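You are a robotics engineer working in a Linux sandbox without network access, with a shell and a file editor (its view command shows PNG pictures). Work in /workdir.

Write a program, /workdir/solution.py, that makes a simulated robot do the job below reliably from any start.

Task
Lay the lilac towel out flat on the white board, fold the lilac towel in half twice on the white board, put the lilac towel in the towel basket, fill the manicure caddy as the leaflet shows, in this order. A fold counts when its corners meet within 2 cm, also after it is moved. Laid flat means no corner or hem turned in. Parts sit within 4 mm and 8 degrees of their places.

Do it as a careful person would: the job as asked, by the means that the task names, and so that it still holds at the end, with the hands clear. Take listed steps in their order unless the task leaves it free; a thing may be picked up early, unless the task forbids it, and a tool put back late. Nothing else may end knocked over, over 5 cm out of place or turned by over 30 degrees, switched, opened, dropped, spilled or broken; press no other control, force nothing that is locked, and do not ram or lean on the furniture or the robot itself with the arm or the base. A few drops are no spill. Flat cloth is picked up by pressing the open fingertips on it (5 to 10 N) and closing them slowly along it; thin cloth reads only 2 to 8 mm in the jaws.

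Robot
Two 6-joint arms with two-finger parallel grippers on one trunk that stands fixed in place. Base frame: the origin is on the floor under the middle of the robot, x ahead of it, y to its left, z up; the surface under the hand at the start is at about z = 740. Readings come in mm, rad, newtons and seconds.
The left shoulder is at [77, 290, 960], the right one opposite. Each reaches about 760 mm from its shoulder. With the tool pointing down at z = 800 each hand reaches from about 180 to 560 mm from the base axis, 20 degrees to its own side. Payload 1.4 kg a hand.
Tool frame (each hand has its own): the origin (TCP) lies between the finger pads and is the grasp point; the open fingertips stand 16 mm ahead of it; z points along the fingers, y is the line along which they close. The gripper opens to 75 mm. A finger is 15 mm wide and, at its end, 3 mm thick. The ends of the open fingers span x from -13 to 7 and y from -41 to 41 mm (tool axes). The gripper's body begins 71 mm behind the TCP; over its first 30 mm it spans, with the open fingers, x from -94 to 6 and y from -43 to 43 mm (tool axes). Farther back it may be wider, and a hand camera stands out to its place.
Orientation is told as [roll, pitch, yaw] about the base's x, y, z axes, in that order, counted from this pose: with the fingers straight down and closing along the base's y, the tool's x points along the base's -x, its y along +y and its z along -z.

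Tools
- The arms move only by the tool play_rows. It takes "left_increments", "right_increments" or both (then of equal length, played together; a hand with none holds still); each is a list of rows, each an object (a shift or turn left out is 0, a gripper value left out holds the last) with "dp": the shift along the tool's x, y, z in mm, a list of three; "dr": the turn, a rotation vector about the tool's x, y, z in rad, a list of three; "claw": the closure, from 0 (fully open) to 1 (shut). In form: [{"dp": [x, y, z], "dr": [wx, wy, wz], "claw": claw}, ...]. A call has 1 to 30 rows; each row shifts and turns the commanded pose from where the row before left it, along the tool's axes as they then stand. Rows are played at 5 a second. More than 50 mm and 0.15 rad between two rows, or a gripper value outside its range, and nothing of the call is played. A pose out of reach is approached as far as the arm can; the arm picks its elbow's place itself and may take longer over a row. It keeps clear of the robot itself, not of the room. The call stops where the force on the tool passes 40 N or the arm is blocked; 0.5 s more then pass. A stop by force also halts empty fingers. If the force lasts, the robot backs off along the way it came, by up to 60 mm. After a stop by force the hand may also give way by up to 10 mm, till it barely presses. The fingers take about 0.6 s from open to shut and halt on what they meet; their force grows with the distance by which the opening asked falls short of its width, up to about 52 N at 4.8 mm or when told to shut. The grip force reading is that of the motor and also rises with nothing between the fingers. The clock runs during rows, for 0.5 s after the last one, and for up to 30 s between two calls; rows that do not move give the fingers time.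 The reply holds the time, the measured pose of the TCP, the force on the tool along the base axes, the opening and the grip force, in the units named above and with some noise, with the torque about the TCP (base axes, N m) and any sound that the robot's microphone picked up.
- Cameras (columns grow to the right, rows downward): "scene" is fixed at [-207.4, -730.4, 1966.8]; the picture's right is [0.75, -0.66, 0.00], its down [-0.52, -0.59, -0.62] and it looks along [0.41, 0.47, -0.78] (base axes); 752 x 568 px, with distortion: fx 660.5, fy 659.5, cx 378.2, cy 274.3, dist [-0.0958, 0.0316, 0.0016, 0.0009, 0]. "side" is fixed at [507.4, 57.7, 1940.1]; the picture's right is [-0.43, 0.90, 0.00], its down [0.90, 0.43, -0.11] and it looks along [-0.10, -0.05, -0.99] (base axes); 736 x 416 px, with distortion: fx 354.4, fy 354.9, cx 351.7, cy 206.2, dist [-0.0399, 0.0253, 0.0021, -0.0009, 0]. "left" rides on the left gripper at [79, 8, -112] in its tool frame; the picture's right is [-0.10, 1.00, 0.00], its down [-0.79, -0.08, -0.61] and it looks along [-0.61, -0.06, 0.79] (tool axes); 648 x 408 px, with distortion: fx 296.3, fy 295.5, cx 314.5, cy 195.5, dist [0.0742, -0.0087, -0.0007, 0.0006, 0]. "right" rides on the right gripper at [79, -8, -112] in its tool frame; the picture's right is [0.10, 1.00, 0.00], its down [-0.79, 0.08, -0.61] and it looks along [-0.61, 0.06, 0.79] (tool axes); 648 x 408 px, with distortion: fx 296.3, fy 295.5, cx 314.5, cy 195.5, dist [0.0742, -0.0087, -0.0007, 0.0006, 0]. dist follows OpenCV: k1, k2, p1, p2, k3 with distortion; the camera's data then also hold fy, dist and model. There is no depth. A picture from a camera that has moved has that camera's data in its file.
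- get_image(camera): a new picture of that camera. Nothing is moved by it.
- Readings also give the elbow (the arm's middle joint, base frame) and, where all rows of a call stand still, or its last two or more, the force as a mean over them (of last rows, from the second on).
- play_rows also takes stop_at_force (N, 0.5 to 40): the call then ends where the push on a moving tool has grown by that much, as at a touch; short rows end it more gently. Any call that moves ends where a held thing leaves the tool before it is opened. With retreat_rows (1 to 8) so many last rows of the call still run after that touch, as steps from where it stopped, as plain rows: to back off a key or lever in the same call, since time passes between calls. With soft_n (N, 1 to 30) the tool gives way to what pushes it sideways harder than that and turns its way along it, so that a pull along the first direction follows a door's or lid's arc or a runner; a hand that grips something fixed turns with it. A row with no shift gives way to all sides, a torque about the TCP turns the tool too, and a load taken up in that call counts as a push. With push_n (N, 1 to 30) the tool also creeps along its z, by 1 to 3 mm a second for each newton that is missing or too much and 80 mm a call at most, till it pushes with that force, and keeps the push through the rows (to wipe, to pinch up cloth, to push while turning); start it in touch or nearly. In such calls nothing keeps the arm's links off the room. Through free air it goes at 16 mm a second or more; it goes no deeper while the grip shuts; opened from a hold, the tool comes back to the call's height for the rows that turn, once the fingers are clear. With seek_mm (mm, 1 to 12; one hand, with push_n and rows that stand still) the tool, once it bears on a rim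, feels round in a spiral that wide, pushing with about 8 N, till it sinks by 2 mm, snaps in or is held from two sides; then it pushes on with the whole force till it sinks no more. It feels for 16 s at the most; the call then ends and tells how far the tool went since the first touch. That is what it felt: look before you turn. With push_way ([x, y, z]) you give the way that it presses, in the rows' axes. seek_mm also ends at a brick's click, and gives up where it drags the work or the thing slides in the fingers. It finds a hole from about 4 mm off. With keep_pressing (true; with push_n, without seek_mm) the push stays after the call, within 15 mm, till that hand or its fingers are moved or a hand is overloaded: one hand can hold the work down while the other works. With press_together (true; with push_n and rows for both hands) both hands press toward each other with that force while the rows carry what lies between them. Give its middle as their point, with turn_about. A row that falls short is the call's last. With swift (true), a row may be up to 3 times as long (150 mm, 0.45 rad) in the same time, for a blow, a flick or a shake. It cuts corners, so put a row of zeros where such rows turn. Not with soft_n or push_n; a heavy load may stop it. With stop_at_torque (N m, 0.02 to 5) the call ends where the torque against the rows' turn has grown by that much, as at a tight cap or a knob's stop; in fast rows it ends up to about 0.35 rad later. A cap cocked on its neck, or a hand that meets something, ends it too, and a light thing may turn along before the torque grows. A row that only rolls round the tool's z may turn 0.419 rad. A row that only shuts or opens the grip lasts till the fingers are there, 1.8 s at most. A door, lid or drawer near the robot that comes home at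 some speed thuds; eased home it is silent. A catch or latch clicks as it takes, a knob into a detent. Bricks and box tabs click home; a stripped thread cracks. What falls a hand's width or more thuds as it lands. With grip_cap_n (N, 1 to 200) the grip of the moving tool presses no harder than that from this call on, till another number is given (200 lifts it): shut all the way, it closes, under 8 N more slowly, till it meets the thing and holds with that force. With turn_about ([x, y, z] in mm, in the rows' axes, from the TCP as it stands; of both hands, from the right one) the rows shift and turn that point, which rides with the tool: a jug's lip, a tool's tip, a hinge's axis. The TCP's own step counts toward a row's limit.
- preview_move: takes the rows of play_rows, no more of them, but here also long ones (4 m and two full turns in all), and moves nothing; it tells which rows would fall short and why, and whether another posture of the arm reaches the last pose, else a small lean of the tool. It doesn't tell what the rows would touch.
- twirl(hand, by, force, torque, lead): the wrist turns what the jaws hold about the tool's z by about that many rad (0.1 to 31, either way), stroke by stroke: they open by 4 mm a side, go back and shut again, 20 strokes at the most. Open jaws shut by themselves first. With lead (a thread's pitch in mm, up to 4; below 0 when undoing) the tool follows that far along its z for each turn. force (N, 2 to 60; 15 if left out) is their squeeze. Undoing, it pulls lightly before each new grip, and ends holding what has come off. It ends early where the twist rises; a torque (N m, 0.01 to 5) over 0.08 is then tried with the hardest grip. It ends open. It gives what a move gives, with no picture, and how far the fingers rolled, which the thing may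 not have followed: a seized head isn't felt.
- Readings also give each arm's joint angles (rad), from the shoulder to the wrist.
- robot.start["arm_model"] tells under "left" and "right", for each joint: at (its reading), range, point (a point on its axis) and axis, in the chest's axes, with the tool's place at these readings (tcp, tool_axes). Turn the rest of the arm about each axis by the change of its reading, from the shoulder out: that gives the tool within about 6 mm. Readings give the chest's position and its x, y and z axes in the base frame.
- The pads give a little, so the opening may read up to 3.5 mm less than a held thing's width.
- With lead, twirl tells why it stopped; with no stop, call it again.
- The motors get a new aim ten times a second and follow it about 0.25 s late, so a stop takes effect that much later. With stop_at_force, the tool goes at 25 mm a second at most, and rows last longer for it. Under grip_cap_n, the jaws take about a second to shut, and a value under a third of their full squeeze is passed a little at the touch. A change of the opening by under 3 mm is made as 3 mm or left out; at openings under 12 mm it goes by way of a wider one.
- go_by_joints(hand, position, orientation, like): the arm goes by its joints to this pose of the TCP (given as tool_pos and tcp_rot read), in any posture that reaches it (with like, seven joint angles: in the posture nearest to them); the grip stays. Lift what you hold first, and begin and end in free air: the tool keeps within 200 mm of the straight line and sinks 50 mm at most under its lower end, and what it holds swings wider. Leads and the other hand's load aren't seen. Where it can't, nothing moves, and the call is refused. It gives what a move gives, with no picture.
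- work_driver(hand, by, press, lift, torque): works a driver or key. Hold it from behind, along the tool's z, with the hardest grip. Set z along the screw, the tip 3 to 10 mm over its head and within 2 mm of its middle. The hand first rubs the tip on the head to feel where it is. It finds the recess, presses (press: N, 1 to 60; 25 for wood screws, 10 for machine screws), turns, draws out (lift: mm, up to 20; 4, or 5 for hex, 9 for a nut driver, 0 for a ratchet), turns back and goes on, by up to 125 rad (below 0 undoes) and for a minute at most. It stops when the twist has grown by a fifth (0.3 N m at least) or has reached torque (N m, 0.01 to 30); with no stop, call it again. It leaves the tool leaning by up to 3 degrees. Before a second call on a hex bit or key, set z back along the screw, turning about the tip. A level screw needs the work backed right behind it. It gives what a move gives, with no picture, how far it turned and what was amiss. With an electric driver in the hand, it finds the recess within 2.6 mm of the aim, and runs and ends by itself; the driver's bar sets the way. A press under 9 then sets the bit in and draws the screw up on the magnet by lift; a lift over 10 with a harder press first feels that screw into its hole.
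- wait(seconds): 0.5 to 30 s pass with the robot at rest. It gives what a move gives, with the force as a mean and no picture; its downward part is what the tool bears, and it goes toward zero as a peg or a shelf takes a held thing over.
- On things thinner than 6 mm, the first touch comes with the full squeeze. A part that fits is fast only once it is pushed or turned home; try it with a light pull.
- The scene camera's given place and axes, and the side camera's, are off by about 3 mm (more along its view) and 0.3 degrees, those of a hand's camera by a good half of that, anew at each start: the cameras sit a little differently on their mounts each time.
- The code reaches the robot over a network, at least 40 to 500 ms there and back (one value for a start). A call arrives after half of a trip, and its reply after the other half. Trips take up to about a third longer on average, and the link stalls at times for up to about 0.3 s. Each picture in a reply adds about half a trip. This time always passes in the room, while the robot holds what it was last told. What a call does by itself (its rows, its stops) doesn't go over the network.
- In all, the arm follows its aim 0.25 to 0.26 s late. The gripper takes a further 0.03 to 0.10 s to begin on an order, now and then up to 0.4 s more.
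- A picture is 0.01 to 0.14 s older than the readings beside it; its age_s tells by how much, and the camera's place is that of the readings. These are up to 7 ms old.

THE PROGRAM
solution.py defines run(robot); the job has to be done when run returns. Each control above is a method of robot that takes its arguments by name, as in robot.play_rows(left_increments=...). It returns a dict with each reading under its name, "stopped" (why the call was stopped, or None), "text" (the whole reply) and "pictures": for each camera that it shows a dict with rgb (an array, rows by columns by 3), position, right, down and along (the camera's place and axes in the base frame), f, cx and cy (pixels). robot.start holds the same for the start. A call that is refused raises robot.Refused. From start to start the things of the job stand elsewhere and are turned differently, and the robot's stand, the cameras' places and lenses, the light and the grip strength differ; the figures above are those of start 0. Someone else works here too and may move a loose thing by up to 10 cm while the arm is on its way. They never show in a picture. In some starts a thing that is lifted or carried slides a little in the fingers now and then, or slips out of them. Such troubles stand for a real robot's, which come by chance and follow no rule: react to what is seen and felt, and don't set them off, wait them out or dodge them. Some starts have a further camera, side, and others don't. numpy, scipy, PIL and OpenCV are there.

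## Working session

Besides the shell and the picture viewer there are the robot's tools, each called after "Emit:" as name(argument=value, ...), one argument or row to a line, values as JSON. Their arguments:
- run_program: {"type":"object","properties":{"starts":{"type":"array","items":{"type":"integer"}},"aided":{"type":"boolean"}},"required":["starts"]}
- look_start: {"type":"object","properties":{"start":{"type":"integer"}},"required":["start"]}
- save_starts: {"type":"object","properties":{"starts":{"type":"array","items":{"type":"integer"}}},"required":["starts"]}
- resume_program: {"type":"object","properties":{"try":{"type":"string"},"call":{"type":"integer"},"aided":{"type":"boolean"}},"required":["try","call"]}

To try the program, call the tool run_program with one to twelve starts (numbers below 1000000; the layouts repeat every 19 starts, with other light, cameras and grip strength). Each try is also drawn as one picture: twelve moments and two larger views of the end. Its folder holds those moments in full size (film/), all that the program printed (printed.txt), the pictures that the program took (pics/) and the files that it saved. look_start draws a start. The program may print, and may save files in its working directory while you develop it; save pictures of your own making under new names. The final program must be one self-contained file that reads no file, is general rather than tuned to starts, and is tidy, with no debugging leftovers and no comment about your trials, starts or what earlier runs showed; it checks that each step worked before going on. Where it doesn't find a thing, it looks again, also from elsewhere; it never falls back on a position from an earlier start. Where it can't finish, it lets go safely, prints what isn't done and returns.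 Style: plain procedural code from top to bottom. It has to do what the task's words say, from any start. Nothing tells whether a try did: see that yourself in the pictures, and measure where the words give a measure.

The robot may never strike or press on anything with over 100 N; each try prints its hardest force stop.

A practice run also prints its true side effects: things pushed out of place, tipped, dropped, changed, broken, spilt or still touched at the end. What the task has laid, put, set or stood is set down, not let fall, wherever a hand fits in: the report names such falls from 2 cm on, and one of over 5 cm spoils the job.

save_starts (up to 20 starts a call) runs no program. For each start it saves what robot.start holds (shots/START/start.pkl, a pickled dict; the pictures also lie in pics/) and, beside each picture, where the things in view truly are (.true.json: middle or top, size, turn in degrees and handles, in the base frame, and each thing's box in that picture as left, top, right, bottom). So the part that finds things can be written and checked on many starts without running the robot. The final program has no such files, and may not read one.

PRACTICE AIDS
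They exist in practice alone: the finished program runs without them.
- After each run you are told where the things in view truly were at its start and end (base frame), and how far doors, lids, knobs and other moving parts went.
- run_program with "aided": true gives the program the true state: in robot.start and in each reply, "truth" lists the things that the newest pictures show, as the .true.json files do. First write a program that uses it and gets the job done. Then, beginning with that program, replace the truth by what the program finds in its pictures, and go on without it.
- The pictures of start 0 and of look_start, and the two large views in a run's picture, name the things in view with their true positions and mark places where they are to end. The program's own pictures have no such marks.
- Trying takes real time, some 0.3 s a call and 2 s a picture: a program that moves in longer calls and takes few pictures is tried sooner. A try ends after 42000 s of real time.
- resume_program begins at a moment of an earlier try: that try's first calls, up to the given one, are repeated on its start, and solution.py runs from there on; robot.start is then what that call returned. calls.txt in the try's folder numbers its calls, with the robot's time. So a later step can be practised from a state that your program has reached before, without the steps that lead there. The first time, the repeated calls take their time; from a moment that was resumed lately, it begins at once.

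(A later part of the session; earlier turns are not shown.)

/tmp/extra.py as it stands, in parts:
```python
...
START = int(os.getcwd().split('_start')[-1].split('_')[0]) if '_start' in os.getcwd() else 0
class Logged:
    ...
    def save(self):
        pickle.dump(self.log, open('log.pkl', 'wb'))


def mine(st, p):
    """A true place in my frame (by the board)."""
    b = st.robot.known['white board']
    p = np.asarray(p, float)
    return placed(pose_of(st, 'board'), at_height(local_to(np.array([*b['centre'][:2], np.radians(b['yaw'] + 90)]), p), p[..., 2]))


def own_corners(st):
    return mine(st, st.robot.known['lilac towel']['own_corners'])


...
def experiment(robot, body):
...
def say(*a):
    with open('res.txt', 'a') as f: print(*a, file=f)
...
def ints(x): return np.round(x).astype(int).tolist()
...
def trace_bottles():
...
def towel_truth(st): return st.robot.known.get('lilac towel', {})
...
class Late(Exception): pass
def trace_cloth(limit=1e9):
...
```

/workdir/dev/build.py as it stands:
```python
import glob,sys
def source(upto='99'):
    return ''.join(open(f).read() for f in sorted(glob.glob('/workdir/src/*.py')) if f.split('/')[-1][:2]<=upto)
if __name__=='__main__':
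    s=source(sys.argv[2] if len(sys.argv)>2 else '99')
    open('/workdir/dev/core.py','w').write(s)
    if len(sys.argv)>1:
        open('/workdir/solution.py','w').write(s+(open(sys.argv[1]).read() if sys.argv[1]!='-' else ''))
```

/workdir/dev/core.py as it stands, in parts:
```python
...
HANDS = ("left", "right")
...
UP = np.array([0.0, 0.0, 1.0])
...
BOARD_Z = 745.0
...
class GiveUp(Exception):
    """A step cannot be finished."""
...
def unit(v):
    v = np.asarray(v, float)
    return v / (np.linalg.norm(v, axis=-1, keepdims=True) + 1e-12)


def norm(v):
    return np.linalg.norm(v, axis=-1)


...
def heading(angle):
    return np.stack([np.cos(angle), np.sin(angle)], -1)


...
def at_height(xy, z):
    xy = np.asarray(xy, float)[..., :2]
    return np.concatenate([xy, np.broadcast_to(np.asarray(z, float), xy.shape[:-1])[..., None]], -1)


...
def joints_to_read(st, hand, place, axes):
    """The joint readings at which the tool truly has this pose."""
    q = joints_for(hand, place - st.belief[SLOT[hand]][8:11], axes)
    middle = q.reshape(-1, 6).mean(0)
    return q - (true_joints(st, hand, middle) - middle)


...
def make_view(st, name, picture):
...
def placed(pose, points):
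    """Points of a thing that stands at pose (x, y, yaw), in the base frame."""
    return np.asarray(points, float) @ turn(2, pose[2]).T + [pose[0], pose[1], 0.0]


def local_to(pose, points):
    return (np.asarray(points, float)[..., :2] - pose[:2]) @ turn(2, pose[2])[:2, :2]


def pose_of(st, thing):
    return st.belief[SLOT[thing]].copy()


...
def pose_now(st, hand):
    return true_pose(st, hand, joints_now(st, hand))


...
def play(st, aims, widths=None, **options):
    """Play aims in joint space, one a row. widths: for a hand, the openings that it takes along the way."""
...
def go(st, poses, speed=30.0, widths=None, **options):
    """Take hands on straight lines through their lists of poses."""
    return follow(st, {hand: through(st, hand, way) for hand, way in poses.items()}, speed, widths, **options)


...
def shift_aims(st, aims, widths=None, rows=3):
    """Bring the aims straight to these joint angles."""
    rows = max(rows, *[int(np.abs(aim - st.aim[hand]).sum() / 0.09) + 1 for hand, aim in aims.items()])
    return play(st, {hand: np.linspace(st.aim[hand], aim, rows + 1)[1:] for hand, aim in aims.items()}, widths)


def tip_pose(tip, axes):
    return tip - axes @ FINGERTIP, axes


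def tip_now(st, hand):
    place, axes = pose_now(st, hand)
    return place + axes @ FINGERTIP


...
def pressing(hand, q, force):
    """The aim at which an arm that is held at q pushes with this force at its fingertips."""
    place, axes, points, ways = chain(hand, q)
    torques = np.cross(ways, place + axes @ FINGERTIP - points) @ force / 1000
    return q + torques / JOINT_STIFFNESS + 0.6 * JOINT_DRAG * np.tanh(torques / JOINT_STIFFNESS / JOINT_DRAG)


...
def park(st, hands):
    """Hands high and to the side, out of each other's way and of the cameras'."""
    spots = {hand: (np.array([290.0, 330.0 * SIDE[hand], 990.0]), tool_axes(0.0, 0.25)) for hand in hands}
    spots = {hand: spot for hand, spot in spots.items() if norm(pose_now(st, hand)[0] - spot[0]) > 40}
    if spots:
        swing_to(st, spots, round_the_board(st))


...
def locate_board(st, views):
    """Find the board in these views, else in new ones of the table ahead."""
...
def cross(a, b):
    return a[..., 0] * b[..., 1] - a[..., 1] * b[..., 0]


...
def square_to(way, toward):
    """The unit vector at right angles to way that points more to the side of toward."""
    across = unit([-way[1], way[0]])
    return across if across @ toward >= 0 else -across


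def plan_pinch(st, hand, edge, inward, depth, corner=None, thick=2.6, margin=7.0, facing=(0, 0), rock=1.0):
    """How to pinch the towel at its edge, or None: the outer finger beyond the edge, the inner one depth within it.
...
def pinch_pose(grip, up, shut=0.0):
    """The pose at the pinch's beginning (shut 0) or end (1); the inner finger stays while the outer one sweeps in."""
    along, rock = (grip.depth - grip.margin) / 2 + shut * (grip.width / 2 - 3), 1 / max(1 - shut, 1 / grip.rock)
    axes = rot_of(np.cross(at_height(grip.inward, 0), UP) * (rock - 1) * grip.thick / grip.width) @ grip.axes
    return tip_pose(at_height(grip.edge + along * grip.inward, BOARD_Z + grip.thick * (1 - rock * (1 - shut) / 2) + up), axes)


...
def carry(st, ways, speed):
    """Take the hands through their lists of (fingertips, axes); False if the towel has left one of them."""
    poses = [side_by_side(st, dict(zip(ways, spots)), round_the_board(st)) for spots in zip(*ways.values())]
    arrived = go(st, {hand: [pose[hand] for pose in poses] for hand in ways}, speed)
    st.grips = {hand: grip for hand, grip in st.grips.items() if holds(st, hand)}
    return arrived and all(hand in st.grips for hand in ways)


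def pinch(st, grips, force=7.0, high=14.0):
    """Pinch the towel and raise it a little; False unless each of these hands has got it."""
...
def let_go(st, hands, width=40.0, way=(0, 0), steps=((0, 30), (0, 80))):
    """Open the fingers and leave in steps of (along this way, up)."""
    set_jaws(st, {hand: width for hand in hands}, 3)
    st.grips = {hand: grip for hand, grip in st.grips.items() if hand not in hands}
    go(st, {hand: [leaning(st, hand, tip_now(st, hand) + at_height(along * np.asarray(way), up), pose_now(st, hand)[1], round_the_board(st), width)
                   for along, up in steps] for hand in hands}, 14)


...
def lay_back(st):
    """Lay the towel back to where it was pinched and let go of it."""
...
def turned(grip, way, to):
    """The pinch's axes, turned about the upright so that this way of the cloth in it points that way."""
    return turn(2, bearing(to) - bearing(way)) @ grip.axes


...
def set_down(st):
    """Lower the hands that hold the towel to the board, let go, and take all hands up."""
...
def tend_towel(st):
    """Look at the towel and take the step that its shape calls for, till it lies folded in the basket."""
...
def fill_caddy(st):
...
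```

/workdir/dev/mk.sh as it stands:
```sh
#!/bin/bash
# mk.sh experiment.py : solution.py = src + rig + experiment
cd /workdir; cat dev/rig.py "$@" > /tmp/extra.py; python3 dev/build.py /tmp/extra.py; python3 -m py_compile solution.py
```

```bash
cd /workdir; cat > dev/trial.py <<'E'
BASE = dict(depth=45., thick=12., lean=0.45, inset=50., force=10., margin=9., rel=18., drag=0., out=20., high=80., pin=5., over=0.)
def about_mean(st):
    c = own_corners(st); l = local_to(pose_of(st, 'board'), c); return l - l.mean(0), c[:, 2] - BOARD_Z
def spread(l): return int(round(norm(l[:, None] - l[None]).max()))
def phase(st, tag, grip, order):
    tip, R = tip_now(st, 'right'), pose_now(st, 'right')[1]; inw = at_height(grip.inward, 0); F = np.array([inw, np.cross(inw, UP), UP])
    say('   ', tag, 'z%d lean%.2f w%.0f' % (tip[2] - 745, R[:, 2] @ inw, st.reply['right_grip_width']), ' '.join(str(ints(F @ (p - tip))).replace(' ', '') for p in own_corners(st)[order]))
def trial(st, name, P, order):
    b = pose_of(st, 'board'); before = about_mean(st); box = mine(st, towel_truth(st)['corners'])[:, :2]
    ways = unit(box - np.roll(box, 1, 0)); ways = ways[np.abs(ways @ heading(b[2] + np.pi / 2)) > 0.8]
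    inward = unit((ways * np.sign(ways[:, 1:])).sum(0)) if len(ways) else heading(b[2] + np.pi / 2)
    end = square_to(inward, (-1, 0)); c = own_corners(st)[:, :2]
    corner = ((c @ inward).min() - 2) * inward + ((c @ end).min() - 1) * end
    width = P['depth'] + P['margin']
    grip = plan_pinch(st, 'right', corner + P['inset'] * end, inward, P['depth'], None, P['thick'], P['margin'], rock=P['lean'] * width / P['thick'])
    n0 = len(st.robot.log)
    if grip is None: say('TRIAL no plan', name); return False
    if not pinch(st, {'right': grip}, P['force'], 35.0): say('TRIAL failed pinch', name); lay_back(st); return True
    phase(st, 'up  ', grip, order)
    length, way = 186 - grip.depth + 10, at_height(inward, 0)
    carry(st, {'right': [(grip.tip + ahead * way + up * UP, grip.axes) for ahead, up in ((0.3 * length, 0.7 * length), (0.7 * length, length + P['high']))]}, 16)
    way = at_height(heading(b[2] + np.pi / 2), 0); axes = turned(grip, grip.inward, way)
    last = placed(b, [np.clip(480 - b[0], -30, 100), -100, BOARD_Z + P['rel']]); drag = P['drag']
    spots = [(last + ahead * way + up * UP, axes) for ahead, up in ((length + drag, length + 70), (length + drag, length - 5),
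                                                                  (0.65 * length + 0.6 * drag, 0.7 * length), (0.2 * length, 0.3 * length), (P['over'], 22), (0, 0))]
    if not carry(st, {'right': spots}, 13): say('TRIAL lost', name); lay_back(st); return False
    back = copy.copy(grip); back.inward, back.axes, back.rock = way[:2], axes, 1.0
    back.edge = tip_now(st, 'right')[:2] - (grip.depth - 3) * way[:2]
    phase(st, 'laid', back, order)
    if P['pin']:
        pushes = [pressing('right', joints_to_read(st, 'right', *pinch_pose(back, 1, shut)), -P['pin'] * UP) for shut in np.linspace(1, 0, 9)]
        shift_aims(st, {'right': pushes[0]})
        play(st, {'right': pushes[1:]}, {'right': np.linspace(st.reply['right_grip_width'], grip.width, 9)[1:]}); phase(st, 'open', back, order)
        st.grips = {}
        go(st, {'right': [tip_pose(tip_now(st, 'right') + up * UP - out * way, axes) for out, up in ((0, 15), (P['out'], 25), (P['out'] + 6, 70))]}, 14)
    else:
        let_go(st, ['right'], 45., -way[:2], ((20, 6), (26, 30), (26, 70)))
    after = about_mean(st)
    say('TRIAL', name, '#%d' % n0, spread(before[0]), '->', spread(after[0]), 'was', ints(before[0][order]), 'd', ints((after[0] - before[0])[order]), 'z', ints(after[1][order]))
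    st.robot.save()
    return spread(after[0]) <= 32
def ply_order(st):
    return np.argsort(about_mean(st)[1])
E
cat > dev/e12.py <<'E'
CAP = 660
trace_bottles(); trace_cloth(CAP - 110)
VARIANTS = [{}, dict(depth=36., lean=0.7, inset=45.), dict(lean=0.7, inset=35., thick=13.), dict(depth=42., thick=15., lean=0.6, inset=45., force=15., pin=8.)]
COUNT = [0]
ORDER = []
_fa = fold_across
def fold_across(st, corners):
    c = own_corners(st); l = local_to(pose_of(st, 'board'), c)
    right, left = [k for k in np.argsort(c[:, 2]) if l[k, 1] < 0], [k for k in np.argsort(c[:, 2]) if l[k, 1] >= 0]
    ORDER[:] = right + left[::-1]
    return _fa(st, corners)
def put_away(st, corners):
    while st.reply['t'] < CAP - 35:
        n = (START + COUNT[0]) % len(VARIANTS); COUNT[0] += 1
        if not trial(st, 'V%d' % n, {**BASE, **VARIANTS[n]}, np.array(ORDER)):
            if st.reply['t'] > CAP - 300: raise GiveUp('spoilt')
            return False
    raise Late()
_fs = fill_socket
def fill_socket(st, b):
    if st.reply['t'] > CAP - 40: raise Late()
    return _fs(st, b)
def bottles(st):
    park(st, HANDS)
    try: fill_caddy(st)
    except (Late, GiveUp) as e: say('bottles stopped', repr(e))
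def body(st):
    locate_board(st, [make_view(st, n, p) for n, p in st.robot.start['pictures'].items()])
    try: tend_towel(st)
    except (Late, GiveUp) as e: say('cloth stopped', repr(e))
    set_down(st)
    if st.reply['t'] < CAP - 100: bottles(st)
def run(robot): experiment(robot, body)
E
sh dev/mk.sh dev/trial.py dev/e12.py; cat dev/fake.py | head -60
```

```text
# kinematic stand-in robot to catch coding errors: python3 dev/fake.py START
import sys,pickle,os,json,importlib.util,numpy as np
sys.path.insert(0,'/workdir/dev')
k=int(sys.argv[1]); os.makedirs(f'/tmp/fake_start{k}',exist_ok=True); os.chdir(f'/tmp/fake_start{k}')
spec=importlib.util.spec_from_file_location('sol','/workdir/solution.py'); S=importlib.util.module_from_spec(spec); spec.loader.exec_module(S)
class Fake:
    class Refused(Exception): pass
    def __init__(s):
        s.start=pickle.load(open(f'/workdir/shots/{k}/start.pkl','rb')); T={}
        for c in ('side','scene','left','right'):
            for t in json.load(open(f'/workdir/shots/{k}/pics/000_{c}.true.json'))['things']:
                if 'centre' in t: T[t['name']]=t
        if os.environ.get('FLAT'):
            b=T['white board']['centre']; T['lilac towel'].update(lies_open=1.0,centre=[b[0],b[1],748],own_corners=[[b[0]+x,b[1]+y,748] for x,y in ((-140,180),(-140,-180),(140,-180),(140,180))])
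        s.T=T; s.held=None; s.B=S.leaflet_order(); s.start['truth']=list(T.values()); s.r={a:b for a,b in s.start.items() if a!='pictures'}; s.r['stopped']=None; s.r['text']=''
        s.start['pictures']={n:dict(p) for n,p in s.start['pictures'].items()}
        s.pose={h:S.read_pose(s.start,h) for h in S.HANDS}; s.seat={}
        for h in S.HANDS:
            v=S.raw_view(h,s.start['pictures'][h]); p,R=s.pose[h]; s.seat[h]=(R.T@(v.place-p),R.T@v.axes)
        for n,p in s.start['pictures'].items(): p['rgb']=s.render(S.raw_view(n,p))
    def play_rows(s,left_increments=None,right_increments=None,**kw):
        s.r=dict(s.r)
        for h,rows in (('left',left_increments),('right',right_increments)):
            if not rows: continue
            assert len(rows)<=30
            p,R=s.pose[h]
            for row in rows:
                assert S.norm(row.get('dp',[0,0,0]))<=50 and S.norm(row.get('dr',[0,0,0]))<=0.15,row
                p=p+R@row.get('dp',[0,0,0]); R=R@S.rot_of(row.get('dr',[0,0,0]))
                if 'claw' in row: s.r[h+'_grip_width']=s.jaws(h,p,R,75*(1-row['claw']))
                if s.held and h=='left':
                    b,off,w=s.held; f=p+R@off; s.T[S.NAMES[b.name]]['centre']=(np.r_[f[:2],max(f[2],743)]+[0,0,b.height/2]).tolist(); s.axis=R@s.ax
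            s.pose[h]=(p,R); s.r[h+'_tool_pos']=p.tolist(); s.r[h+'_tcp_rot']=S.Rotation.from_matrix(R@S.tool_axes(0,0).T).as_euler('xyz').tolist(); n=len(rows)
        s.r['t']+=n*0.2+0.7; s.r['truth']=list(s.T.values())
        return s.r
    def foot(s,b): t=s.T[S.NAMES[b.name]]; return np.array(t['centre'])-[0,0,b.height/2]
    def jaws(s,h,p,R,w):
        if h!='left': return max(2,w)
        if s.held:
            if w<=s.held[2]: return s.held[2]
            t=s.T[S.NAMES[s.held[0].name]]; t['centre'][2]=(748 if t['centre'][1]>s.T['white board']['centre'][1]+230 else 745)+s.held[0].height/2; s.held=None
        for b in s.B:
            f=s.foot(b); th=2*(b.cap if p[2]-f[2]>b.neck else b.radius)
            if S.norm((p-f)[:2])<8 and p[2]-f[2]<b.height and w<th: s.held=(b,(f-p)@R,th); s.ax=S.UP@R; return th
        return max(2,w)
    def render(s,v):
        W=np.array([220.,205,185]); col=lambda n: tuple(map(float,W*np.exp(S.TINTS[n][2]-(S.TINTS[n][0]+S.TINTS[n][1])/3+np.array([S.TINTS[n][0],0,S.TINTS[n][1]]))))
        im=np.zeros(v.rgb.shape,np.uint8); im[:]=(190,140,85)
        def poly(P,c,dense=True):
            P=np.asarray(P,float)
            if dense: P=np.concatenate([np.linspace(a,b,40) for a,b in zip(P,np.roll(P,-1,0))])
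            L=(P-v.place)@v.axes; P=P[(L[:,2]>15)&(S.norm(L[:,:2])<1.48*L[:,2])]
            if len(P)>2: q=np.int32(S.project(v,P)*16); S.cv2.fillPoly(im,[q if dense else S.cv2.convexHull(q)],c,S.cv2.LINE_8,4)
        pose=lambda t,d=0: [*t['centre'][:2],np.radians(t['yaw']+d)]
        poly(S.placed(pose(s.T['white board'],90),S.at_height(S.rectangle(S.BOARD_SIZE),745)),tuple(W))
        k=s.T['towel basket']; kp=[*k['centre'][:2],np.radians((k['yaw']+45)%90-45)]
        poly(S.placed(kp,S.at_height(S.rectangle((280,240)),784)),(70,45,30)); poly(S.placed(kp,S.at_height(S.rectangle((248,208)),745)),(170,135,90))
        im=np.where((im==(70,45,30)).all(-1,keepdims=True),im*np.random.default_rng(0).uniform(0.2,1.8,im.shape[:2]+(1,)),im).astype(np.uint8)
        poly(s.T['lilac towel'].get('shape',s.T['lilac towel']['own_corners']),(170,125,175))
        c=pose(s.T['manicure caddy']); poly(S.placed(c,S.at_height(S.rectangle(S.CADDY_SIZE),766)),col('wood'))
```

```bash
cd /workdir; cat > /tmp/tt.py <<'E'
def body(st):
    locate_board(st, [make_view(st, n, p) for n, p in st.robot.start['pictures'].items()])
    t = st.robot.known['lilac towel']; b = st.robot.known['white board']['centre']
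    t['corners'] = t['shape'] = [[b[0]+x, b[1]+y, 760] for x, y in ((-20, 20), (-20, -166), (123, -166), (123, 20))]
    t['own_corners'] = [[b[0]+123, b[1]-166, z] for z in (748, 754, 760, 766)]
    ORDER[:] = [0, 1, 2, 3]
    for n in range(4): trial(st, 'V%d' % n, {**BASE, **VARIANTS[n]}, np.array(ORDER))
E
sh dev/mk.sh dev/trial.py dev/e12.py /tmp/tt.py; for k in 3 6; do rm -f /tmp/fake_start$k/res.txt; RUN=24 FLAT=1 timeout 500 python3 dev/fake.py $k | tail -2; grep -v "^ *pinch" /tmp/fake_start$k/res.txt | cut -c1-120 | tail -7; done; sh dev/mk.sh dev/trial.py dev/e12.py
```

```text
    laid z9 lean0.22 w2 [-65,157,-7] [-65,157,-1] [-65,157,5] [-65,157,11]
    open z-14 lean0.19 w54 [-34,182,18] [-34,182,24] [-34,182,30] [-34,182,36]
TRIAL V2 #29 0 -> 0 was [[0, 0], [0, 0], [0, 0], [0, 0]] d [[0, 0], [0, 0], [0, 0], [0, 0]] z [3, 9, 15, 21]
    up   z-31 lean0.27 w2 [-26,102,35] [-26,102,41] [-26,102,47] [-26,102,53]
    laid z9 lean0.27 w2 [-65,157,-7] [-65,157,-1] [-65,157,5] [-65,157,11]
    open z-23 lean0.22 w51 [-31,191,26] [-31,191,32] [-31,191,38] [-31,191,44]
TRIAL V3 #43 0 -> 0 was [[0, 0], [0, 0], [0, 0], [0, 0]] d [[0, 0], [0, 0], [0, 0], [0, 0]] z [3, 9, 15, 21]
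    laid z9 lean0.23 w2 [-67,24,-7] [-67,24,-1] [-67,24,5] [-67,24,11]
    open z-11 lean0.20 w54 [-34,38,14] [-34,38,20] [-34,38,26] [-34,38,32]
TRIAL V2 #29 0 -> 0 was [[0, 0], [0, 0], [0, 0], [0, 0]] d [[0, 0], [0, 0], [0, 0], [0, 0]] z [3, 9, 15, 21]
    up   z-1 lean0.28 w2 [-18,78,4] [-18,78,10] [-18,78,16] [-18,78,22]
    laid z9 lean0.28 w2 [-67,24,-7] [-67,24,-1] [-67,24,5] [-67,24,11]
    open z-19 lean0.22 w51 [-30,45,23] [-30,45,29] [-30,45,35] [-30,45,41]
TRIAL V3 #43 0 -> 0 was [[0, 0], [0, 0], [0, 0], [0, 0]] d [[0, 0], [0, 0], [0, 0], [0, 0]] z [3, 9, 15, 21]
```

Emit:
run_program(
  starts=[133,134,135,136,137,138,139,140,141,142,143,144],
  aided=true,
)

```text
start 133: the program ran to its end; ended at 663 s after 296 calls; force stops 0; side effects: none; picture: runs/024_start133/film.png
truly, at the start (base frame, mm): lilac towel middle [522.0, -68.0, 763.0], its own corners [[450.0, 14.0, 748.0], [434.0, -114.0, 748.0], [596.0, -112.0, 748.0], [537.0, 18.0, 748.0]], 31% lying open; white board top [480.0, -68.0, 744.0], turned -91.0 degrees; towel basket top [441.0, -447.0, 745.0], turned -94.0 degrees; manicure caddy middle [568.0, 299.0, 753.0], turned -86.0 degrees; base coat bottle middle [343.0, 276.0, 780.0], turned -90.0 degrees; red lacquer bottle middle [323.0, 384.0, 780.0], turned 168.0 degrees; plum lacquer bottle middle [291.0, 256.0, 776.0], turned -20.0 degrees; top coat bottle middle [390.0, 433.0, 776.0], turned 117.0 degrees; remover bottle middle [414.0, 230.0, 789.0], turned -90.0 degrees; cuticle oil bottle middle [397.0, 367.0, 785.0], turned 113.0 degrees; hand cream pot middle [414.0, 305.0, 771.0], turned -90.0 degrees; bottle tray middle [380.0, 305.0, 744.0], turned -90.0 degrees; white board middle [480.0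, -68.0, 742.0], turned -91.0 degrees
truly, at the end (base frame, mm): lilac towel middle [457.0, -93.0, 759.0], its own corners [[515.0, -189.0, 762.0], [538.0, -138.0, 748.0], [504.0, -194.0, 750.0], [510.0, -192.0, 757.0]], 28% lying open; white board top [480.0, -67.0, 744.0], turned -91.0 degrees; towel basket top [441.0, -447.0, 745.0], turned -94.0 degrees; manicure caddy middle [554.0, 300.0, 753.0], turned -84.0 degrees; base coat bottle middle [520.0, 367.0, 784.0], turned -88.0 degrees; red lacquer bottle middle [526.0, 321.0, 784.0], turned 127.0 degrees; plum lacquer bottle middle [530.0, 275.0, 784.0], turned -19.0 degrees; top coat bottle middle [535.0, 230.0, 784.0], turned 88.0 degrees; remover bottle middle [574.0, 363.0, 793.0], turned -57.0 degrees; cuticle oil bottle middle [580.0, 304.0, 789.0], turned 84.0 degrees; hand cream pot middle [586.0, 244.0, 775.0], turned -149.0 degrees; manicure leaflet middle [797.0, 286.0, 873.0], turned -85.0 degrees; bottle tray middle [380.0, 305.0, 744.0], turned -90.0 degrees; towel basket middle [441.0, -447.0, 762.0], turned -94.0 degrees; white board middle [480.0, -67.0, 742.0], turned -91.0 degrees

start 134: the program ran to its end; ended at 631 s after 285 calls; force stops 0; side effects: none; picture: runs/024_start134/film.png
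truly, at the start (base frame, mm): lilac towel middle [448.0, -27.0, 763.0], its own corners [[374.0, 53.0, 748.0], [361.0, -75.0, 748.0], [522.0, -69.0, 748.0], [461.0, 60.0, 748.0]], 31% lying open; white board top [405.0, -27.0, 744.0], turned -90.0 degrees; towel basket top [371.0, -391.0, 745.0], turned -92.0 degrees; manicure caddy middle [530.0, 380.0, 753.0], turned -172.0 degrees; base coat bottle middle [293.0, 326.0, 780.0], turned -90.0 degrees; red lacquer bottle middle [293.0, 440.0, 780.0], turned -90.0 degrees; plum lacquer bottle middle [293.0, 269.0, 780.0], turned -90.0 degrees; top coat bottle middle [241.0, 402.0, 776.0], turned 34.0 degrees; remover bottle middle [364.0, 280.0, 789.0], turned -90.0 degrees; cuticle oil bottle middle [342.0, 447.0, 785.0], turned 130.0 degrees; hand cream pot middle [364.0, 355.0, 771.0], turned -90.0 degrees; white board middle [405.0, -27.0, 742.0], turned -90.0 degrees; bottle tray middle [330.0, 355.0, 744.0], turned -90.0 degrees; towel basket middle [371.0, -391.0, 762.0], turned -92.0 degrees
truly, at the end (base frame, mm): lilac towel middle [469.0, -64.0, 760.0], its own corners [[515.0, -159.0, 765.0], [506.0, -156.0, 748.0], [509.0, -145.0, 748.0], [516.0, -159.0, 778.0]], 25% lying open; white board top [405.0, -27.0, 744.0], turned -90.0 degrees; towel basket top [371.0, -391.0, 745.0], turned -92.0 degrees; manicure caddy middle [530.0, 380.0, 753.0], turned -172.0 degrees; base coat bottle middle [293.0, 326.0, 780.0], turned -90.0 degrees; red lacquer bottle middle [293.0, 440.0, 780.0], turned -90.0 degrees; plum lacquer bottle middle [293.0, 269.0, 780.0], turned -90.0 degrees; top coat bottle middle [241.0, 402.0, 776.0], turned 34.0 degrees; remover bottle middle [364.0, 280.0, 789.0], turned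 -90.0 degrees; cuticle oil bottle middle [342.0, 447.0, 785.0], turned 130.0 degrees; hand cream pot middle [364.0, 355.0, 771.0], turned -90.0 degrees; white board middle [405.0, -27.0, 742.0], turned -90.0 degrees; bottle tray middle [330.0, 355.0, 744.0], turned -90.0 degrees; towel basket middle [371.0, -391.0, 762.0], turned -92.0 degrees

start 135: the program ran to its end; ended at 687 s after 273 calls; force stops 0; side effects: none; picture: runs/024_start135/film.png
truly, at the start (base frame, mm): lilac towel middle [450.0, 54.0, 763.0], its own corners [[376.0, 133.0, 748.0], [364.0, 5.0, 748.0], [525.0, 12.0, 748.0], [462.0, 141.0, 748.0]], 31% lying open; white board top [408.0, 53.0, 744.0], turned -89.0 degrees; towel basket top [387.0, -353.0, 745.0], turned -86.0 degrees; manicure caddy middle [548.0, 429.0, 753.0], turned -100.0 degrees; base coat bottle middle [293.0, 376.0, 780.0], turned -90.0 degrees; red lacquer bottle middle [346.0, 413.0, 780.0], turned -111.0 degrees; plum lacquer bottle middle [293.0, 319.0, 780.0], turned -90.0 degrees; top coat bottle middle [293.0, 433.0, 780.0], turned -90.0 degrees; remover bottle middle [364.0, 330.0, 789.0], turned -90.0 degrees; cuticle oil bottle middle [237.0, 400.0, 781.0], turned 127.0 degrees; hand cream pot middle [363.0, 476.0, 771.0], turned 28.0 degrees; white board middle [408.0, 53.0, 742.0], turned -89.0 degrees; bottle tray middle [331.0, 405.0, 744.0], turned -90.0 degrees; towel basket middle [387.0, -353.0, 762.0], turned -86.0 degrees
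truly, at the end (base frame, mm): lilac towel middle [455.0, 29.0, 758.0], its own corners [[507.0, -31.0, 787.0], [519.0, -64.0, 748.0], [519.0, -50.0, 755.0], [506.0, -56.0, 771.0]], 27% lying open; white board top [408.0, 53.0, 744.0], turned -89.0 degrees; towel basket top [387.0, -353.0, 745.0], turned -86.0 degrees; manicure caddy middle [539.0, 423.0, 753.0], turned -100.0 degrees; base coat bottle middle [525.0, 495.0, 784.0], turned -136.0 degrees; red lacquer bottle middle [346.0, 413.0, 780.0], turned -111.0 degrees; plum lacquer bottle middle [293.0, 319.0, 780.0], turned -90.0 degrees; top coat bottle middle [293.0, 433.0, 780.0], turned -90.0 degrees; remover bottle middle [576.0, 477.0, 793.0], turned -78.0 degrees; cuticle oil bottle middle [565.0, 418.0, 789.0], turned 64.0 degrees; hand cream pot middle [556.0, 358.0, 775.0], turned 45.0 degrees; towel basket middle [387.0, -353.0, 762.0], turned -86.0 degrees; bottle tray middle [331.0, 405.0, 744.0], turned -90.0 degrees; manicure leaflet middle [755.0, 299.0, 873.0], turned -94.0 degrees

start 136: the program ran to its end; ended at 595 s after 214 calls; force stops 0; side effects: none; picture: runs/024_start136/film.png
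truly, at the start (base frame, mm): lilac towel middle [573.0, -79.0, 763.0], its own corners [[499.0, 2.0, 748.0], [486.0, -127.0, 748.0], [648.0, -121.0, 748.0], [586.0, 8.0, 748.0]], 31% lying open; white board top [531.0, -79.0, 744.0], turned -90.0 degrees; towel basket top [483.0, -445.0, 745.0], turned -94.0 degrees; manicure caddy middle [627.0, 321.0, 753.0], turned -83.0 degrees; base coat bottle middle [393.0, 276.0, 780.0], turned -90.0 degrees; red lacquer bottle middle [382.0, 378.0, 780.0], turned 76.0 degrees; plum lacquer bottle middle [393.0, 219.0, 780.0], turned -90.0 degrees; top coat bottle middle [341.0, 229.0, 776.0], turned -116.0 degrees; remover bottle middle [464.0, 230.0, 789.0], turned -90.0 degrees; cuticle oil bottle middle [464.0, 380.0, 785.0], turned -90.0 degrees; hand cream pot middle [455.0, 301.0, 771.0], turned -100.0 degrees; bottle tray middle [430.0, 305.0, 744.0], turned -90.0 degrees; white board middle [531.0, -79.0, 742.0], turned -90.0 degrees; towel basket middle [483.0, -445.0, 762.0], turned -94.0 degrees
truly, at the end (base frame, mm): lilac towel middle [504.0, -76.0, 748.0], its own corners [[372.0, 108.0, 750.0], [367.0, -256.0, 753.0], [643.0, -262.0, 751.0], [647.0, 102.0, 748.0]], 100% lying open; white board top [531.0, -79.0, 744.0], turned -90.0 degrees; towel basket top [483.0, -445.0, 745.0], turned -94.0 degrees; manicure caddy middle [627.0, 321.0, 753.0], turned -83.0 degrees; base coat bottle middle [393.0, 276.0, 780.0], turned -90.0 degrees; red lacquer bottle middle [382.0, 378.0, 780.0], turned 76.0 degrees; plum lacquer bottle middle [393.0, 219.0, 780.0], turned -90.0 degrees; top coat bottle middle [341.0, 229.0, 776.0], turned -116.0 degrees; remover bottle middle [464.0, 230.0, 789.0], turned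 -90.0 degrees; cuticle oil bottle middle [464.0, 380.0, 785.0], turned -90.0 degrees; hand cream pot middle [455.0, 301.0, 771.0], turned -100.0 degrees; white board middle [531.0, -79.0, 742.0], turned -90.0 degrees; towel basket middle [483.0, -445.0, 762.0], turned -94.0 degrees; manicure leaflet middle [865.0, 250.0, 873.0], turned -83.0 degrees; bottle tray middle [430.0, 305.0, 744.0], turned -90.0 degrees

start 137: the program ran to its end; ended at 646 s after 264 calls; force stops 0; side effects: none; picture: runs/024_start137/film.png
truly, at the start (base frame, mm): lilac towel middle [429.0, 81.0, 763.0], its own corners [[354.0, 160.0, 748.0], [344.0, 32.0, 748.0], [505.0, 41.0, 748.0], [441.0, 168.0, 748.0]], 31% lying open; white board top [387.0, 80.0, 744.0], turned -89.0 degrees; towel basket top [334.0, -305.0, 745.0], turned -86.0 degrees; manicure caddy middle [436.0, 485.0, 753.0], turned 89.0 degrees; base coat bottle middle [243.0, 426.0, 780.0], turned -90.0 degrees; red lacquer bottle middle [229.0, 583.0, 776.0], turned -81.0 degrees; plum lacquer bottle middle [243.0, 369.0, 780.0], turned -90.0 degrees; top coat bottle middle [269.0, 516.0, 780.0], turned 107.0 degrees; remover bottle middle [314.0, 380.0, 789.0], turned -90.0 degrees; cuticle oil bottle middle [314.0, 530.0, 785.0], turned -90.0 degrees; hand cream pot middle [327.0, 445.0, 771.0], turned 149.0 degrees; white board middle [387.0, 80.0, 742.0], turned -89.0 degrees; bottle tray middle [280.0, 455.0, 744.0], turned -90.0 degrees; towel basket middle [334.0, -305.0, 762.0], turned -86.0 degrees
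truly, at the end (base frame, mm): lilac towel middle [400.0, 77.0, 748.0], its own corners [[532.0, 266.0, 748.0], [540.0, -90.0, 748.0], [273.0, -108.0, 748.0], [258.0, 242.0, 748.0]], 96% lying open; white board top [387.0, 80.0, 744.0], turned -89.0 degrees; towel basket top [334.0, -305.0, 745.0], turned -86.0 degrees; manicure caddy middle [434.0, 484.0, 753.0], turned 88.0 degrees; base coat bottle middle [243.0, 426.0, 780.0], turned -90.0 degrees; red lacquer bottle middle [229.0, 583.0, 776.0], turned -81.0 degrees; plum lacquer bottle middle [243.0, 369.0, 780.0], turned -90.0 degrees; top coat bottle middle [269.0, 516.0, 780.0], turned 107.0 degrees; remover bottle middle [406.0, 424.0, 793.0], turned -121.0 degrees; cuticle oil bottle middle [407.0, 485.0, 789.0], turned -103.0 degrees; hand cream pot middle [327.0, 445.0, 771.0], turned 149.0 degrees; bottle tray middle [280.0, 455.0, 744.0], turned -90.0 degrees; towel basket middle [334.0, -305.0, 762.0], turned -86.0 degrees; manicure leaflet middle [716.0, 424.0, 873.0], turned -88.0 degrees; mounting plate middle [390.0, 460.0, 501.0], turned -90.0 degrees; manifold bar middle [509.0, 460.0, 495.0], turned -90.0 degrees

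start 138: the program ran to its end; ended at 615 s after 259 calls; force stops 0; side effects: none; picture: runs/024_start138/film.png
truly, at the start (base frame, mm): lilac towel middle [538.0, -16.0, 763.0], its own corners [[464.0, 64.0, 748.0], [452.0, -64.0, 748.0], [613.0, -57.0, 748.0], [550.0, 71.0, 748.0]], 31% lying open; white board top [496.0, -16.0, 744.0], turned -89.0 degrees; towel basket top [433.0, -405.0, 745.0], turned -92.0 degrees; manicure caddy middle [569.0, 373.0, 753.0], turned -78.0 degrees; base coat bottle middle [347.0, 372.0, 780.0], turned -98.0 degrees; red lacquer bottle middle [290.0, 369.0, 776.0], turned -26.0 degrees; plum lacquer bottle middle [293.0, 229.0, 776.0], turned -88.0 degrees; top coat bottle middle [335.0, 279.0, 780.0], turned 42.0 degrees; remover bottle middle [414.0, 280.0, 789.0], turned -90.0 degrees; cuticle oil bottle middle [423.0, 416.0, 785.0], turned 45.0 degrees; hand cream pot middle [414.0, 355.0, 771.0], turned -90.0 degrees; white board middle [496.0, -16.0, 742.0], turned -89.0 degrees; bottle tray middle [380.0, 355.0, 744.0], turned -90.0 degrees; towel basket middle [433.0, -405.0, 762.0], turned -92.0 degrees
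truly, at the end (base frame, mm): lilac towel middle [466.0, -52.0, 762.0], its own corners [[497.0, -125.0, 754.0], [503.0, -140.0, 752.0], [526.0, -143.0, 752.0], [509.0, -134.0, 748.0]], 25% lying open; white board top [496.0, -16.0, 744.0], turned -89.0 degrees; towel basket top [433.0, -405.0, 745.0], turned -92.0 degrees; manicure caddy middle [569.0, 373.0, 753.0], turned -78.0 degrees; base coat bottle middle [347.0, 372.0, 780.0], turned -98.0 degrees; red lacquer bottle middle [290.0, 369.0, 776.0], turned -26.0 degrees; plum lacquer bottle middle [293.0, 229.0, 776.0], turned -88.0 degrees; top coat bottle middle [335.0, 279.0, 780.0], turned 42.0 degrees; remover bottle middle [414.0, 280.0, 789.0], turned -90.0 degrees; cuticle oil bottle middle [423.0, 416.0, 785.0], turned 45.0 degrees; hand cream pot middle [414.0, 355.0, 771.0], turned -90.0 degrees; white board middle [496.0, -16.0, 742.0], turned -89.0 degrees; bottle tray middle [380.0, 355.0, 744.0], turned -90.0 degrees; towel basket middle [433.0, -405.0, 762.0], turned -92.0 degrees

start 139: the program ran to its end; ended at 651 s after 270 calls; force stops 0; side effects: none; picture: runs/024_start139/film.png
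truly, at the start (base frame, mm): lilac towel middle [410.0, -21.0, 763.0], its own corners [[335.0, 58.0, 748.0], [325.0, -70.0, 748.0], [486.0, -61.0, 748.0], [422.0, 66.0, 748.0]], 31% lying open; white board top [368.0, -21.0, 744.0], turned -89.0 degrees; towel basket top [343.0, -398.0, 745.0], turned -89.0 degrees; manicure caddy middle [499.0, 413.0, 753.0], turned -90.0 degrees; base coat bottle middle [243.0, 327.0, 780.0], turned -90.0 degrees; red lacquer bottle middle [243.0, 441.0, 780.0], turned -90.0 degrees; plum lacquer bottle middle [243.0, 270.0, 780.0], turned -90.0 degrees; top coat bottle middle [243.0, 384.0, 780.0], turned -90.0 degrees; remover bottle middle [314.0, 280.0, 789.0], turned -90.0 degrees; cuticle oil bottle middle [314.0, 430.0, 785.0], turned -90.0 degrees; hand cream pot middle [314.0, 355.0, 771.0], turned -90.0 degrees; white board middle [368.0, -21.0, 742.0], turned -89.0 degrees; bottle tray middle [280.0, 355.0, 744.0], turned -90.0 degrees; towel basket middle [343.0, -398.0, 762.0], turned -89.0 degrees; manicure leaflet middle [690.0, 248.0, 873.0], turned -88.0 degrees
truly, at the end (base frame, mm): lilac towel middle [464.0, -38.0, 764.0], its own corners [[497.0, -147.0, 748.0], [486.0, -133.0, 748.0], [543.0, -18.0, 769.0], [512.0, -134.0, 757.0]], 26% lying open; white board top [368.0, -21.0, 744.0], turned -89.0 degrees; towel basket top [343.0, -398.0, 745.0], turned -89.0 degrees; manicure caddy middle [494.0, 411.0, 753.0], turned -90.0 degrees; base coat bottle middle [243.0, 326.0, 780.0], turned -90.0 degrees; red lacquer bottle middle [243.0, 440.0, 780.0], turned -90.0 degrees; plum lacquer bottle middle [243.0, 269.0, 780.0], turned -90.0 degrees; top coat bottle middle [243.0, 383.0, 780.0], turned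 -90.0 degrees; remover bottle middle [521.0, 472.0, 793.0], turned -60.0 degrees; cuticle oil bottle middle [520.0, 412.0, 789.0], turned -126.0 degrees; hand cream pot middle [521.0, 351.0, 775.0], turned -37.0 degrees; manicure leaflet middle [690.0, 248.0, 873.0], turned -88.0 degrees; towel basket middle [343.0, -398.0, 762.0], turned -89.0 degrees; bottle tray middle [280.0, 355.0, 744.0], turned -90.0 degrees; white board middle [368.0, -21.0, 742.0], turned -89.0 degrees

start 140: the program ran to its end; ended at 306 s after 143 calls; force stops 0; side effects: mc board is still touched; mc towel is still touched; picture: runs/024_start140/film.png
truly, at the start (base frame, mm): lilac towel middle [507.0, 34.0, 763.0], its own corners [[433.0, 114.0, 748.0], [421.0, -14.0, 748.0], [582.0, -8.0, 748.0], [520.0, 121.0, 748.0]], 31% lying open; white board top [465.0, 34.0, 744.0], turned -90.0 degrees; towel basket top [429.0, -352.0, 745.0], turned -96.0 degrees; manicure caddy middle [569.0, 476.0, 753.0], turned -65.0 degrees; base coat bottle middle [305.0, 278.0, 776.0], turned -97.0 degrees; red lacquer bottle middle [288.0, 498.0, 776.0], turned 81.0 degrees; plum lacquer bottle middle [343.0, 320.0, 780.0], turned -90.0 degrees; top coat bottle middle [343.0, 434.0, 780.0], turned -90.0 degrees; remover bottle middle [414.0, 330.0, 789.0], turned -90.0 degrees; cuticle oil bottle middle [414.0, 480.0, 785.0], turned -90.0 degrees; hand cream pot middle [426.0, 420.0, 771.0], turned -23.0 degrees; bottle tray middle [381.0, 405.0, 744.0], turned -90.0 degrees; white board middle [465.0, 34.0, 742.0], turned -90.0 degrees; towel basket middle [429.0, -352.0, 762.0], turned -96.0 degrees
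truly, at the end (base frame, mm): lilac towel middle [480.0, -10.0, 758.0], its own corners [[511.0, -113.0, 758.0], [507.0, -114.0, 753.0], [505.0, -109.0, 748.0], [507.0, -101.0, 769.0]], 25% lying open; white board top [465.0, 34.0, 744.0], turned -90.0 degrees; towel basket top [429.0, -352.0, 745.0], turned -96.0 degrees; manicure caddy middle [569.0, 476.0, 753.0], turned -65.0 degrees; base coat bottle middle [305.0, 278.0, 776.0], turned -97.0 degrees; red lacquer bottle middle [288.0, 498.0, 776.0], turned 81.0 degrees; plum lacquer bottle middle [343.0, 320.0, 780.0], turned -90.0 degrees; top coat bottle middle [343.0, 434.0, 780.0], turned -90.0 degrees; remover bottle middle [414.0, 330.0, 789.0], turned -90.0 degrees; cuticle oil bottle middle [414.0, 480.0, 785.0], turned -90.0 degrees; hand cream pot middle [426.0, 420.0, 771.0], turned -23.0 degrees; white board middle [465.0, 34.0, 742.0], turned -90.0 degrees; towel basket middle [429.0, -352.0, 762.0], turned -96.0 degrees; bottle tray middle [381.0, 405.0, 744.0], turned -90.0 degrees

start 141: the program ran to its end; ended at 633 s after 264 calls; force stops 0; side effects: none; picture: runs/024_start141/film.png
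truly, at the start (base frame, mm): lilac towel middle [522.0, 90.0, 763.0], its own corners [[449.0, 170.0, 748.0], [436.0, 42.0, 748.0], [597.0, 48.0, 748.0], [536.0, 176.0, 748.0]], 31% lying open; white board top [480.0, 90.0, 744.0], turned -90.0 degrees; towel basket top [437.0, -302.0, 745.0], turned -92.0 degrees; manicure caddy middle [592.0, 502.0, 753.0], turned -106.0 degrees; base coat bottle middle [290.0, 343.0, 776.0], turned 102.0 degrees; red lacquer bottle middle [354.0, 532.0, 780.0], turned -163.0 degrees; plum lacquer bottle middle [332.0, 370.0, 780.0], turned -93.0 degrees; top coat bottle middle [343.0, 483.0, 780.0], turned -90.0 degrees; remover bottle middle [414.0, 380.0, 789.0], turned -90.0 degrees; cuticle oil bottle middle [414.0, 530.0, 785.0], turned -90.0 degrees; hand cream pot middle [414.0, 455.0, 771.0], turned -90.0 degrees; white board middle [480.0, 90.0, 742.0], turned -90.0 degrees; bottle tray middle [380.0, 455.0, 744.0], turned -90.0 degrees; towel basket middle [437.0, -302.0, 762.0], turned -92.0 degrees
truly, at the end (base frame, mm): lilac towel middle [449.0, 92.0, 748.0], its own corners [[312.0, -93.0, 748.0], [313.0, 275.0, 748.0], [583.0, 263.0, 761.0], [587.0, -88.0, 758.0]], 100% lying open; white board top [480.0, 90.0, 744.0], turned -90.0 degrees; towel basket top [437.0, -302.0, 745.0], turned -92.0 degrees; manicure caddy middle [592.0, 502.0, 753.0], turned -106.0 degrees; base coat bottle middle [290.0, 343.0, 776.0], turned 102.0 degrees; red lacquer bottle middle [354.0, 532.0, 780.0], turned -163.0 degrees; plum lacquer bottle middle [332.0, 370.0, 780.0], turned -93.0 degrees; top coat bottle middle [343.0, 483.0, 780.0], turned -90.0 degrees; remover bottle middle [414.0, 380.0, 789.0], turned -90.0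 degrees; cuticle oil bottle middle [414.0, 530.0, 785.0], turned -90.0 degrees; hand cream pot middle [414.0, 455.0, 771.0], turned -90.0 degrees; white board middle [480.0, 90.0, 742.0], turned -90.0 degrees; manicure leaflet middle [835.0, 355.0, 873.0], turned -87.0 degrees; towel basket middle [437.0, -302.0, 762.0], turned -92.0 degrees; bottle tray middle [380.0, 455.0, 744.0], turned -90.0 degrees

start 142: the program ran to its end; ended at 627 s after 234 calls; force stops 0; side effects: none; picture: runs/024_start142/film.png
truly, at the start (base frame, mm): lilac towel middle [411.0, 32.0, 763.0], its own corners [[336.0, 110.0, 748.0], [326.0, -18.0, 748.0], [487.0, -8.0, 748.0], [422.0, 119.0, 748.0]], 31% lying open; white board top [369.0, 31.0, 744.0], turned -88.0 degrees; towel basket top [331.0, -347.0, 745.0], turned -86.0 degrees; manicure caddy middle [484.0, 443.0, 753.0], turned -84.0 degrees; base coat bottle middle [191.0, 385.0, 776.0], turned -140.0 degrees; red lacquer bottle middle [269.0, 534.0, 776.0], turned 61.0 degrees; plum lacquer bottle middle [243.0, 319.0, 780.0], turned -90.0 degrees; top coat bottle middle [261.0, 465.0, 780.0], turned -42.0 degrees; remover bottle middle [314.0, 330.0, 789.0], turned -90.0 degrees; cuticle oil bottle middle [314.0, 480.0, 785.0], turned -90.0 degrees; hand cream pot middle [314.0, 405.0, 771.0], turned -90.0 degrees; white board middle [369.0, 31.0, 742.0], turned -88.0 degrees; bottle tray middle [280.0, 405.0, 744.0], turned -90.0 degrees; towel basket middle [331.0, -347.0, 762.0], turned -86.0 degrees; manicure leaflet middle [715.0, 289.0, 873.0], turned -93.0 degrees
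truly, at the end (base frame, mm): lilac towel middle [460.0, -7.0, 760.0], its own corners [[516.0, -91.0, 763.0], [513.0, -94.0, 754.0], [519.0, -99.0, 748.0], [519.0, -87.0, 770.0]], 24% lying open; white board top [369.0, 31.0, 744.0], turned -88.0 degrees; towel basket top [331.0, -347.0, 745.0], turned -86.0 degrees; manicure caddy middle [484.0, 443.0, 753.0], turned -84.0 degrees; base coat bottle middle [191.0, 385.0, 776.0], turned -140.0 degrees; red lacquer bottle middle [269.0, 534.0, 776.0], turned 61.0 degrees; plum lacquer bottle middle [243.0, 319.0, 780.0], turned -90.0 degrees; top coat bottle middle [261.0, 465.0, 780.0], turned -42.0 degrees; remover bottle middle [314.0, 330.0, 789.0], turned -90.0 degrees; cuticle oil bottle middle [314.0, 480.0, 785.0], turned -90.0 degrees; hand cream pot middle [314.0, 405.0, 771.0], turned -90.0 degrees; white board middle [369.0, 31.0, 742.0], turned -88.0 degrees; bottle tray middle [280.0, 405.0, 744.0], turned -90.0 degrees; towel basket middle [331.0, -347.0, 762.0], turned -86.0 degrees; manicure leaflet middle [715.0, 289.0, 873.0], turned -93.0 degrees

start 143: the program ran to its end; ended at 648 s after 267 calls; force stops 0; side effects: none; picture: runs/024_start143/film.png
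truly, at the start (base frame, mm): lilac towel middle [418.0, -63.0, 763.0], its own corners [[352.0, 23.0, 748.0], [328.0, -103.0, 748.0], [489.0, -111.0, 748.0], [439.0, 23.0, 748.0]], 32% lying open; white board top [376.0, -59.0, 744.0], turned -95.0 degrees; towel basket top [350.0, -435.0, 745.0], turned -90.0 degrees; manicure caddy middle [506.0, 326.0, 753.0], turned -100.0 degrees; base coat bottle middle [191.0, 377.0, 776.0], turned -135.0 degrees; red lacquer bottle middle [226.0, 290.0, 780.0], turned 101.0 degrees; plum lacquer bottle middle [243.0, 219.0, 780.0], turned -90.0 degrees; top coat bottle middle [250.0, 369.0, 780.0], turned -110.0 degrees; remover bottle middle [314.0, 230.0, 789.0], turned -90.0 degrees; cuticle oil bottle middle [305.0, 397.0, 785.0], turned -64.0 degrees; hand cream pot middle [314.0, 305.0, 771.0], turned -90.0 degrees; white board middle [376.0, -59.0, 742.0], turned -95.0 degrees; bottle tray middle [280.0, 305.0, 744.0], turned -90.0 degrees; towel basket middle [350.0, -435.0, 762.0], turned -90.0 degrees
truly, at the end (base frame, mm): lilac towel middle [476.0, -67.0, 756.0], its own corners [[547.0, 106.0, 784.0], [386.0, -204.0, 754.0], [352.0, -206.0, 750.0], [505.0, 120.0, 759.0]], 43% lying open; white board top [376.0, -59.0, 744.0], turned -95.0 degrees; towel basket top [350.0, -435.0, 745.0], turned -90.0 degrees; manicure caddy middle [501.0, 326.0, 753.0], turned -99.0 degrees; base coat bottle middle [191.0, 377.0, 776.0], turned -135.0 degrees; red lacquer bottle middle [226.0, 290.0, 780.0], turned 101.0 degrees; plum lacquer bottle middle [243.0, 219.0, 780.0], turned -90.0 degrees; top coat bottle middle [250.0, 369.0, 780.0], turned -110.0 degrees; remover bottle middle [536.0, 380.0, 793.0],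 turned -49.0 degrees; cuticle oil bottle middle [526.0, 322.0, 789.0], turned -106.0 degrees; hand cream pot middle [314.0, 305.0, 771.0], turned -90.0 degrees; manicure leaflet middle [738.0, 205.0, 873.0], turned -88.0 degrees; towel basket middle [350.0, -435.0, 762.0], turned -90.0 degrees; bottle tray middle [280.0, 305.0, 744.0], turned -90.0 degrees; white board middle [376.0, -59.0, 742.0], turned -95.0 degrees

start 144: the program ran to its end; ended at 624 s after 286 calls; force stops 0; side effects: none; picture: runs/024_start144/film.png
truly, at the start (base frame, mm): lilac towel middle [533.0, 35.0, 763.0], its own corners [[460.0, 115.0, 748.0], [447.0, -13.0, 748.0], [608.0, -7.0, 748.0], [546.0, 122.0, 748.0]], 31% lying open; white board top [491.0, 35.0, 744.0], turned -90.0 degrees; towel basket top [435.0, -350.0, 745.0], turned -93.0 degrees; manicure caddy middle [551.0, 392.0, 753.0], turned -89.0 degrees; base coat bottle middle [323.0, 380.0, 780.0], turned 106.0 degrees; red lacquer bottle middle [343.0, 490.0, 780.0], turned -90.0 degrees; plum lacquer bottle middle [343.0, 319.0, 780.0], turned -90.0 degrees; top coat bottle middle [343.0, 433.0, 780.0], turned -90.0 degrees; remover bottle middle [414.0, 330.0, 789.0], turned -90.0 degrees; cuticle oil bottle middle [401.0, 459.0, 785.0], turned 100.0 degrees; hand cream pot middle [414.0, 405.0, 771.0], turned -90.0 degrees; bottle tray middle [380.0, 405.0, 744.0], turned -90.0 degrees; white board middle [491.0, 35.0, 742.0], turned -90.0 degrees; towel basket middle [435.0, -350.0, 762.0], turned -93.0 degrees
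truly, at the end (base frame, mm): lilac towel middle [455.0, -4.0, 761.0], its own corners [[508.0, -91.0, 767.0], [505.0, -95.0, 756.0], [501.0, -100.0, 753.0], [524.0, -77.0, 765.0]], 25% lying open; white board top [491.0, 35.0, 744.0], turned -90.0 degrees; towel basket top [435.0, -350.0, 745.0], turned -93.0 degrees; manicure caddy middle [542.0, 391.0, 753.0], turned -88.0 degrees; base coat bottle middle [512.0, 459.0, 784.0], turned 75.0 degrees; red lacquer bottle middle [514.0, 412.0, 784.0], turned -41.0 degrees; plum lacquer bottle middle [343.0, 319.0, 780.0], turned -90.0 degrees; top coat bottle middle [343.0, 433.0, 780.0], turned -90.0 degrees; remover bottle middle [566.0, 450.0, 793.0], turned -45.0 degrees; cuticle oil bottle middle [569.0, 393.0, 789.0], turned 39.0 degrees; hand cream pot middle [570.0, 331.0, 775.0], turned -45.0 degrees; bottle tray middle [380.0, 405.0, 744.0], turned -90.0 degrees; towel basket middle [435.0, -350.0, 762.0], turned -93.0 degrees; manicure leaflet middle [809.0, 327.0, 873.0], turned -86.0 degrees; white board middle [491.0, 35.0, 742.0], turned -90.0 degrees
```

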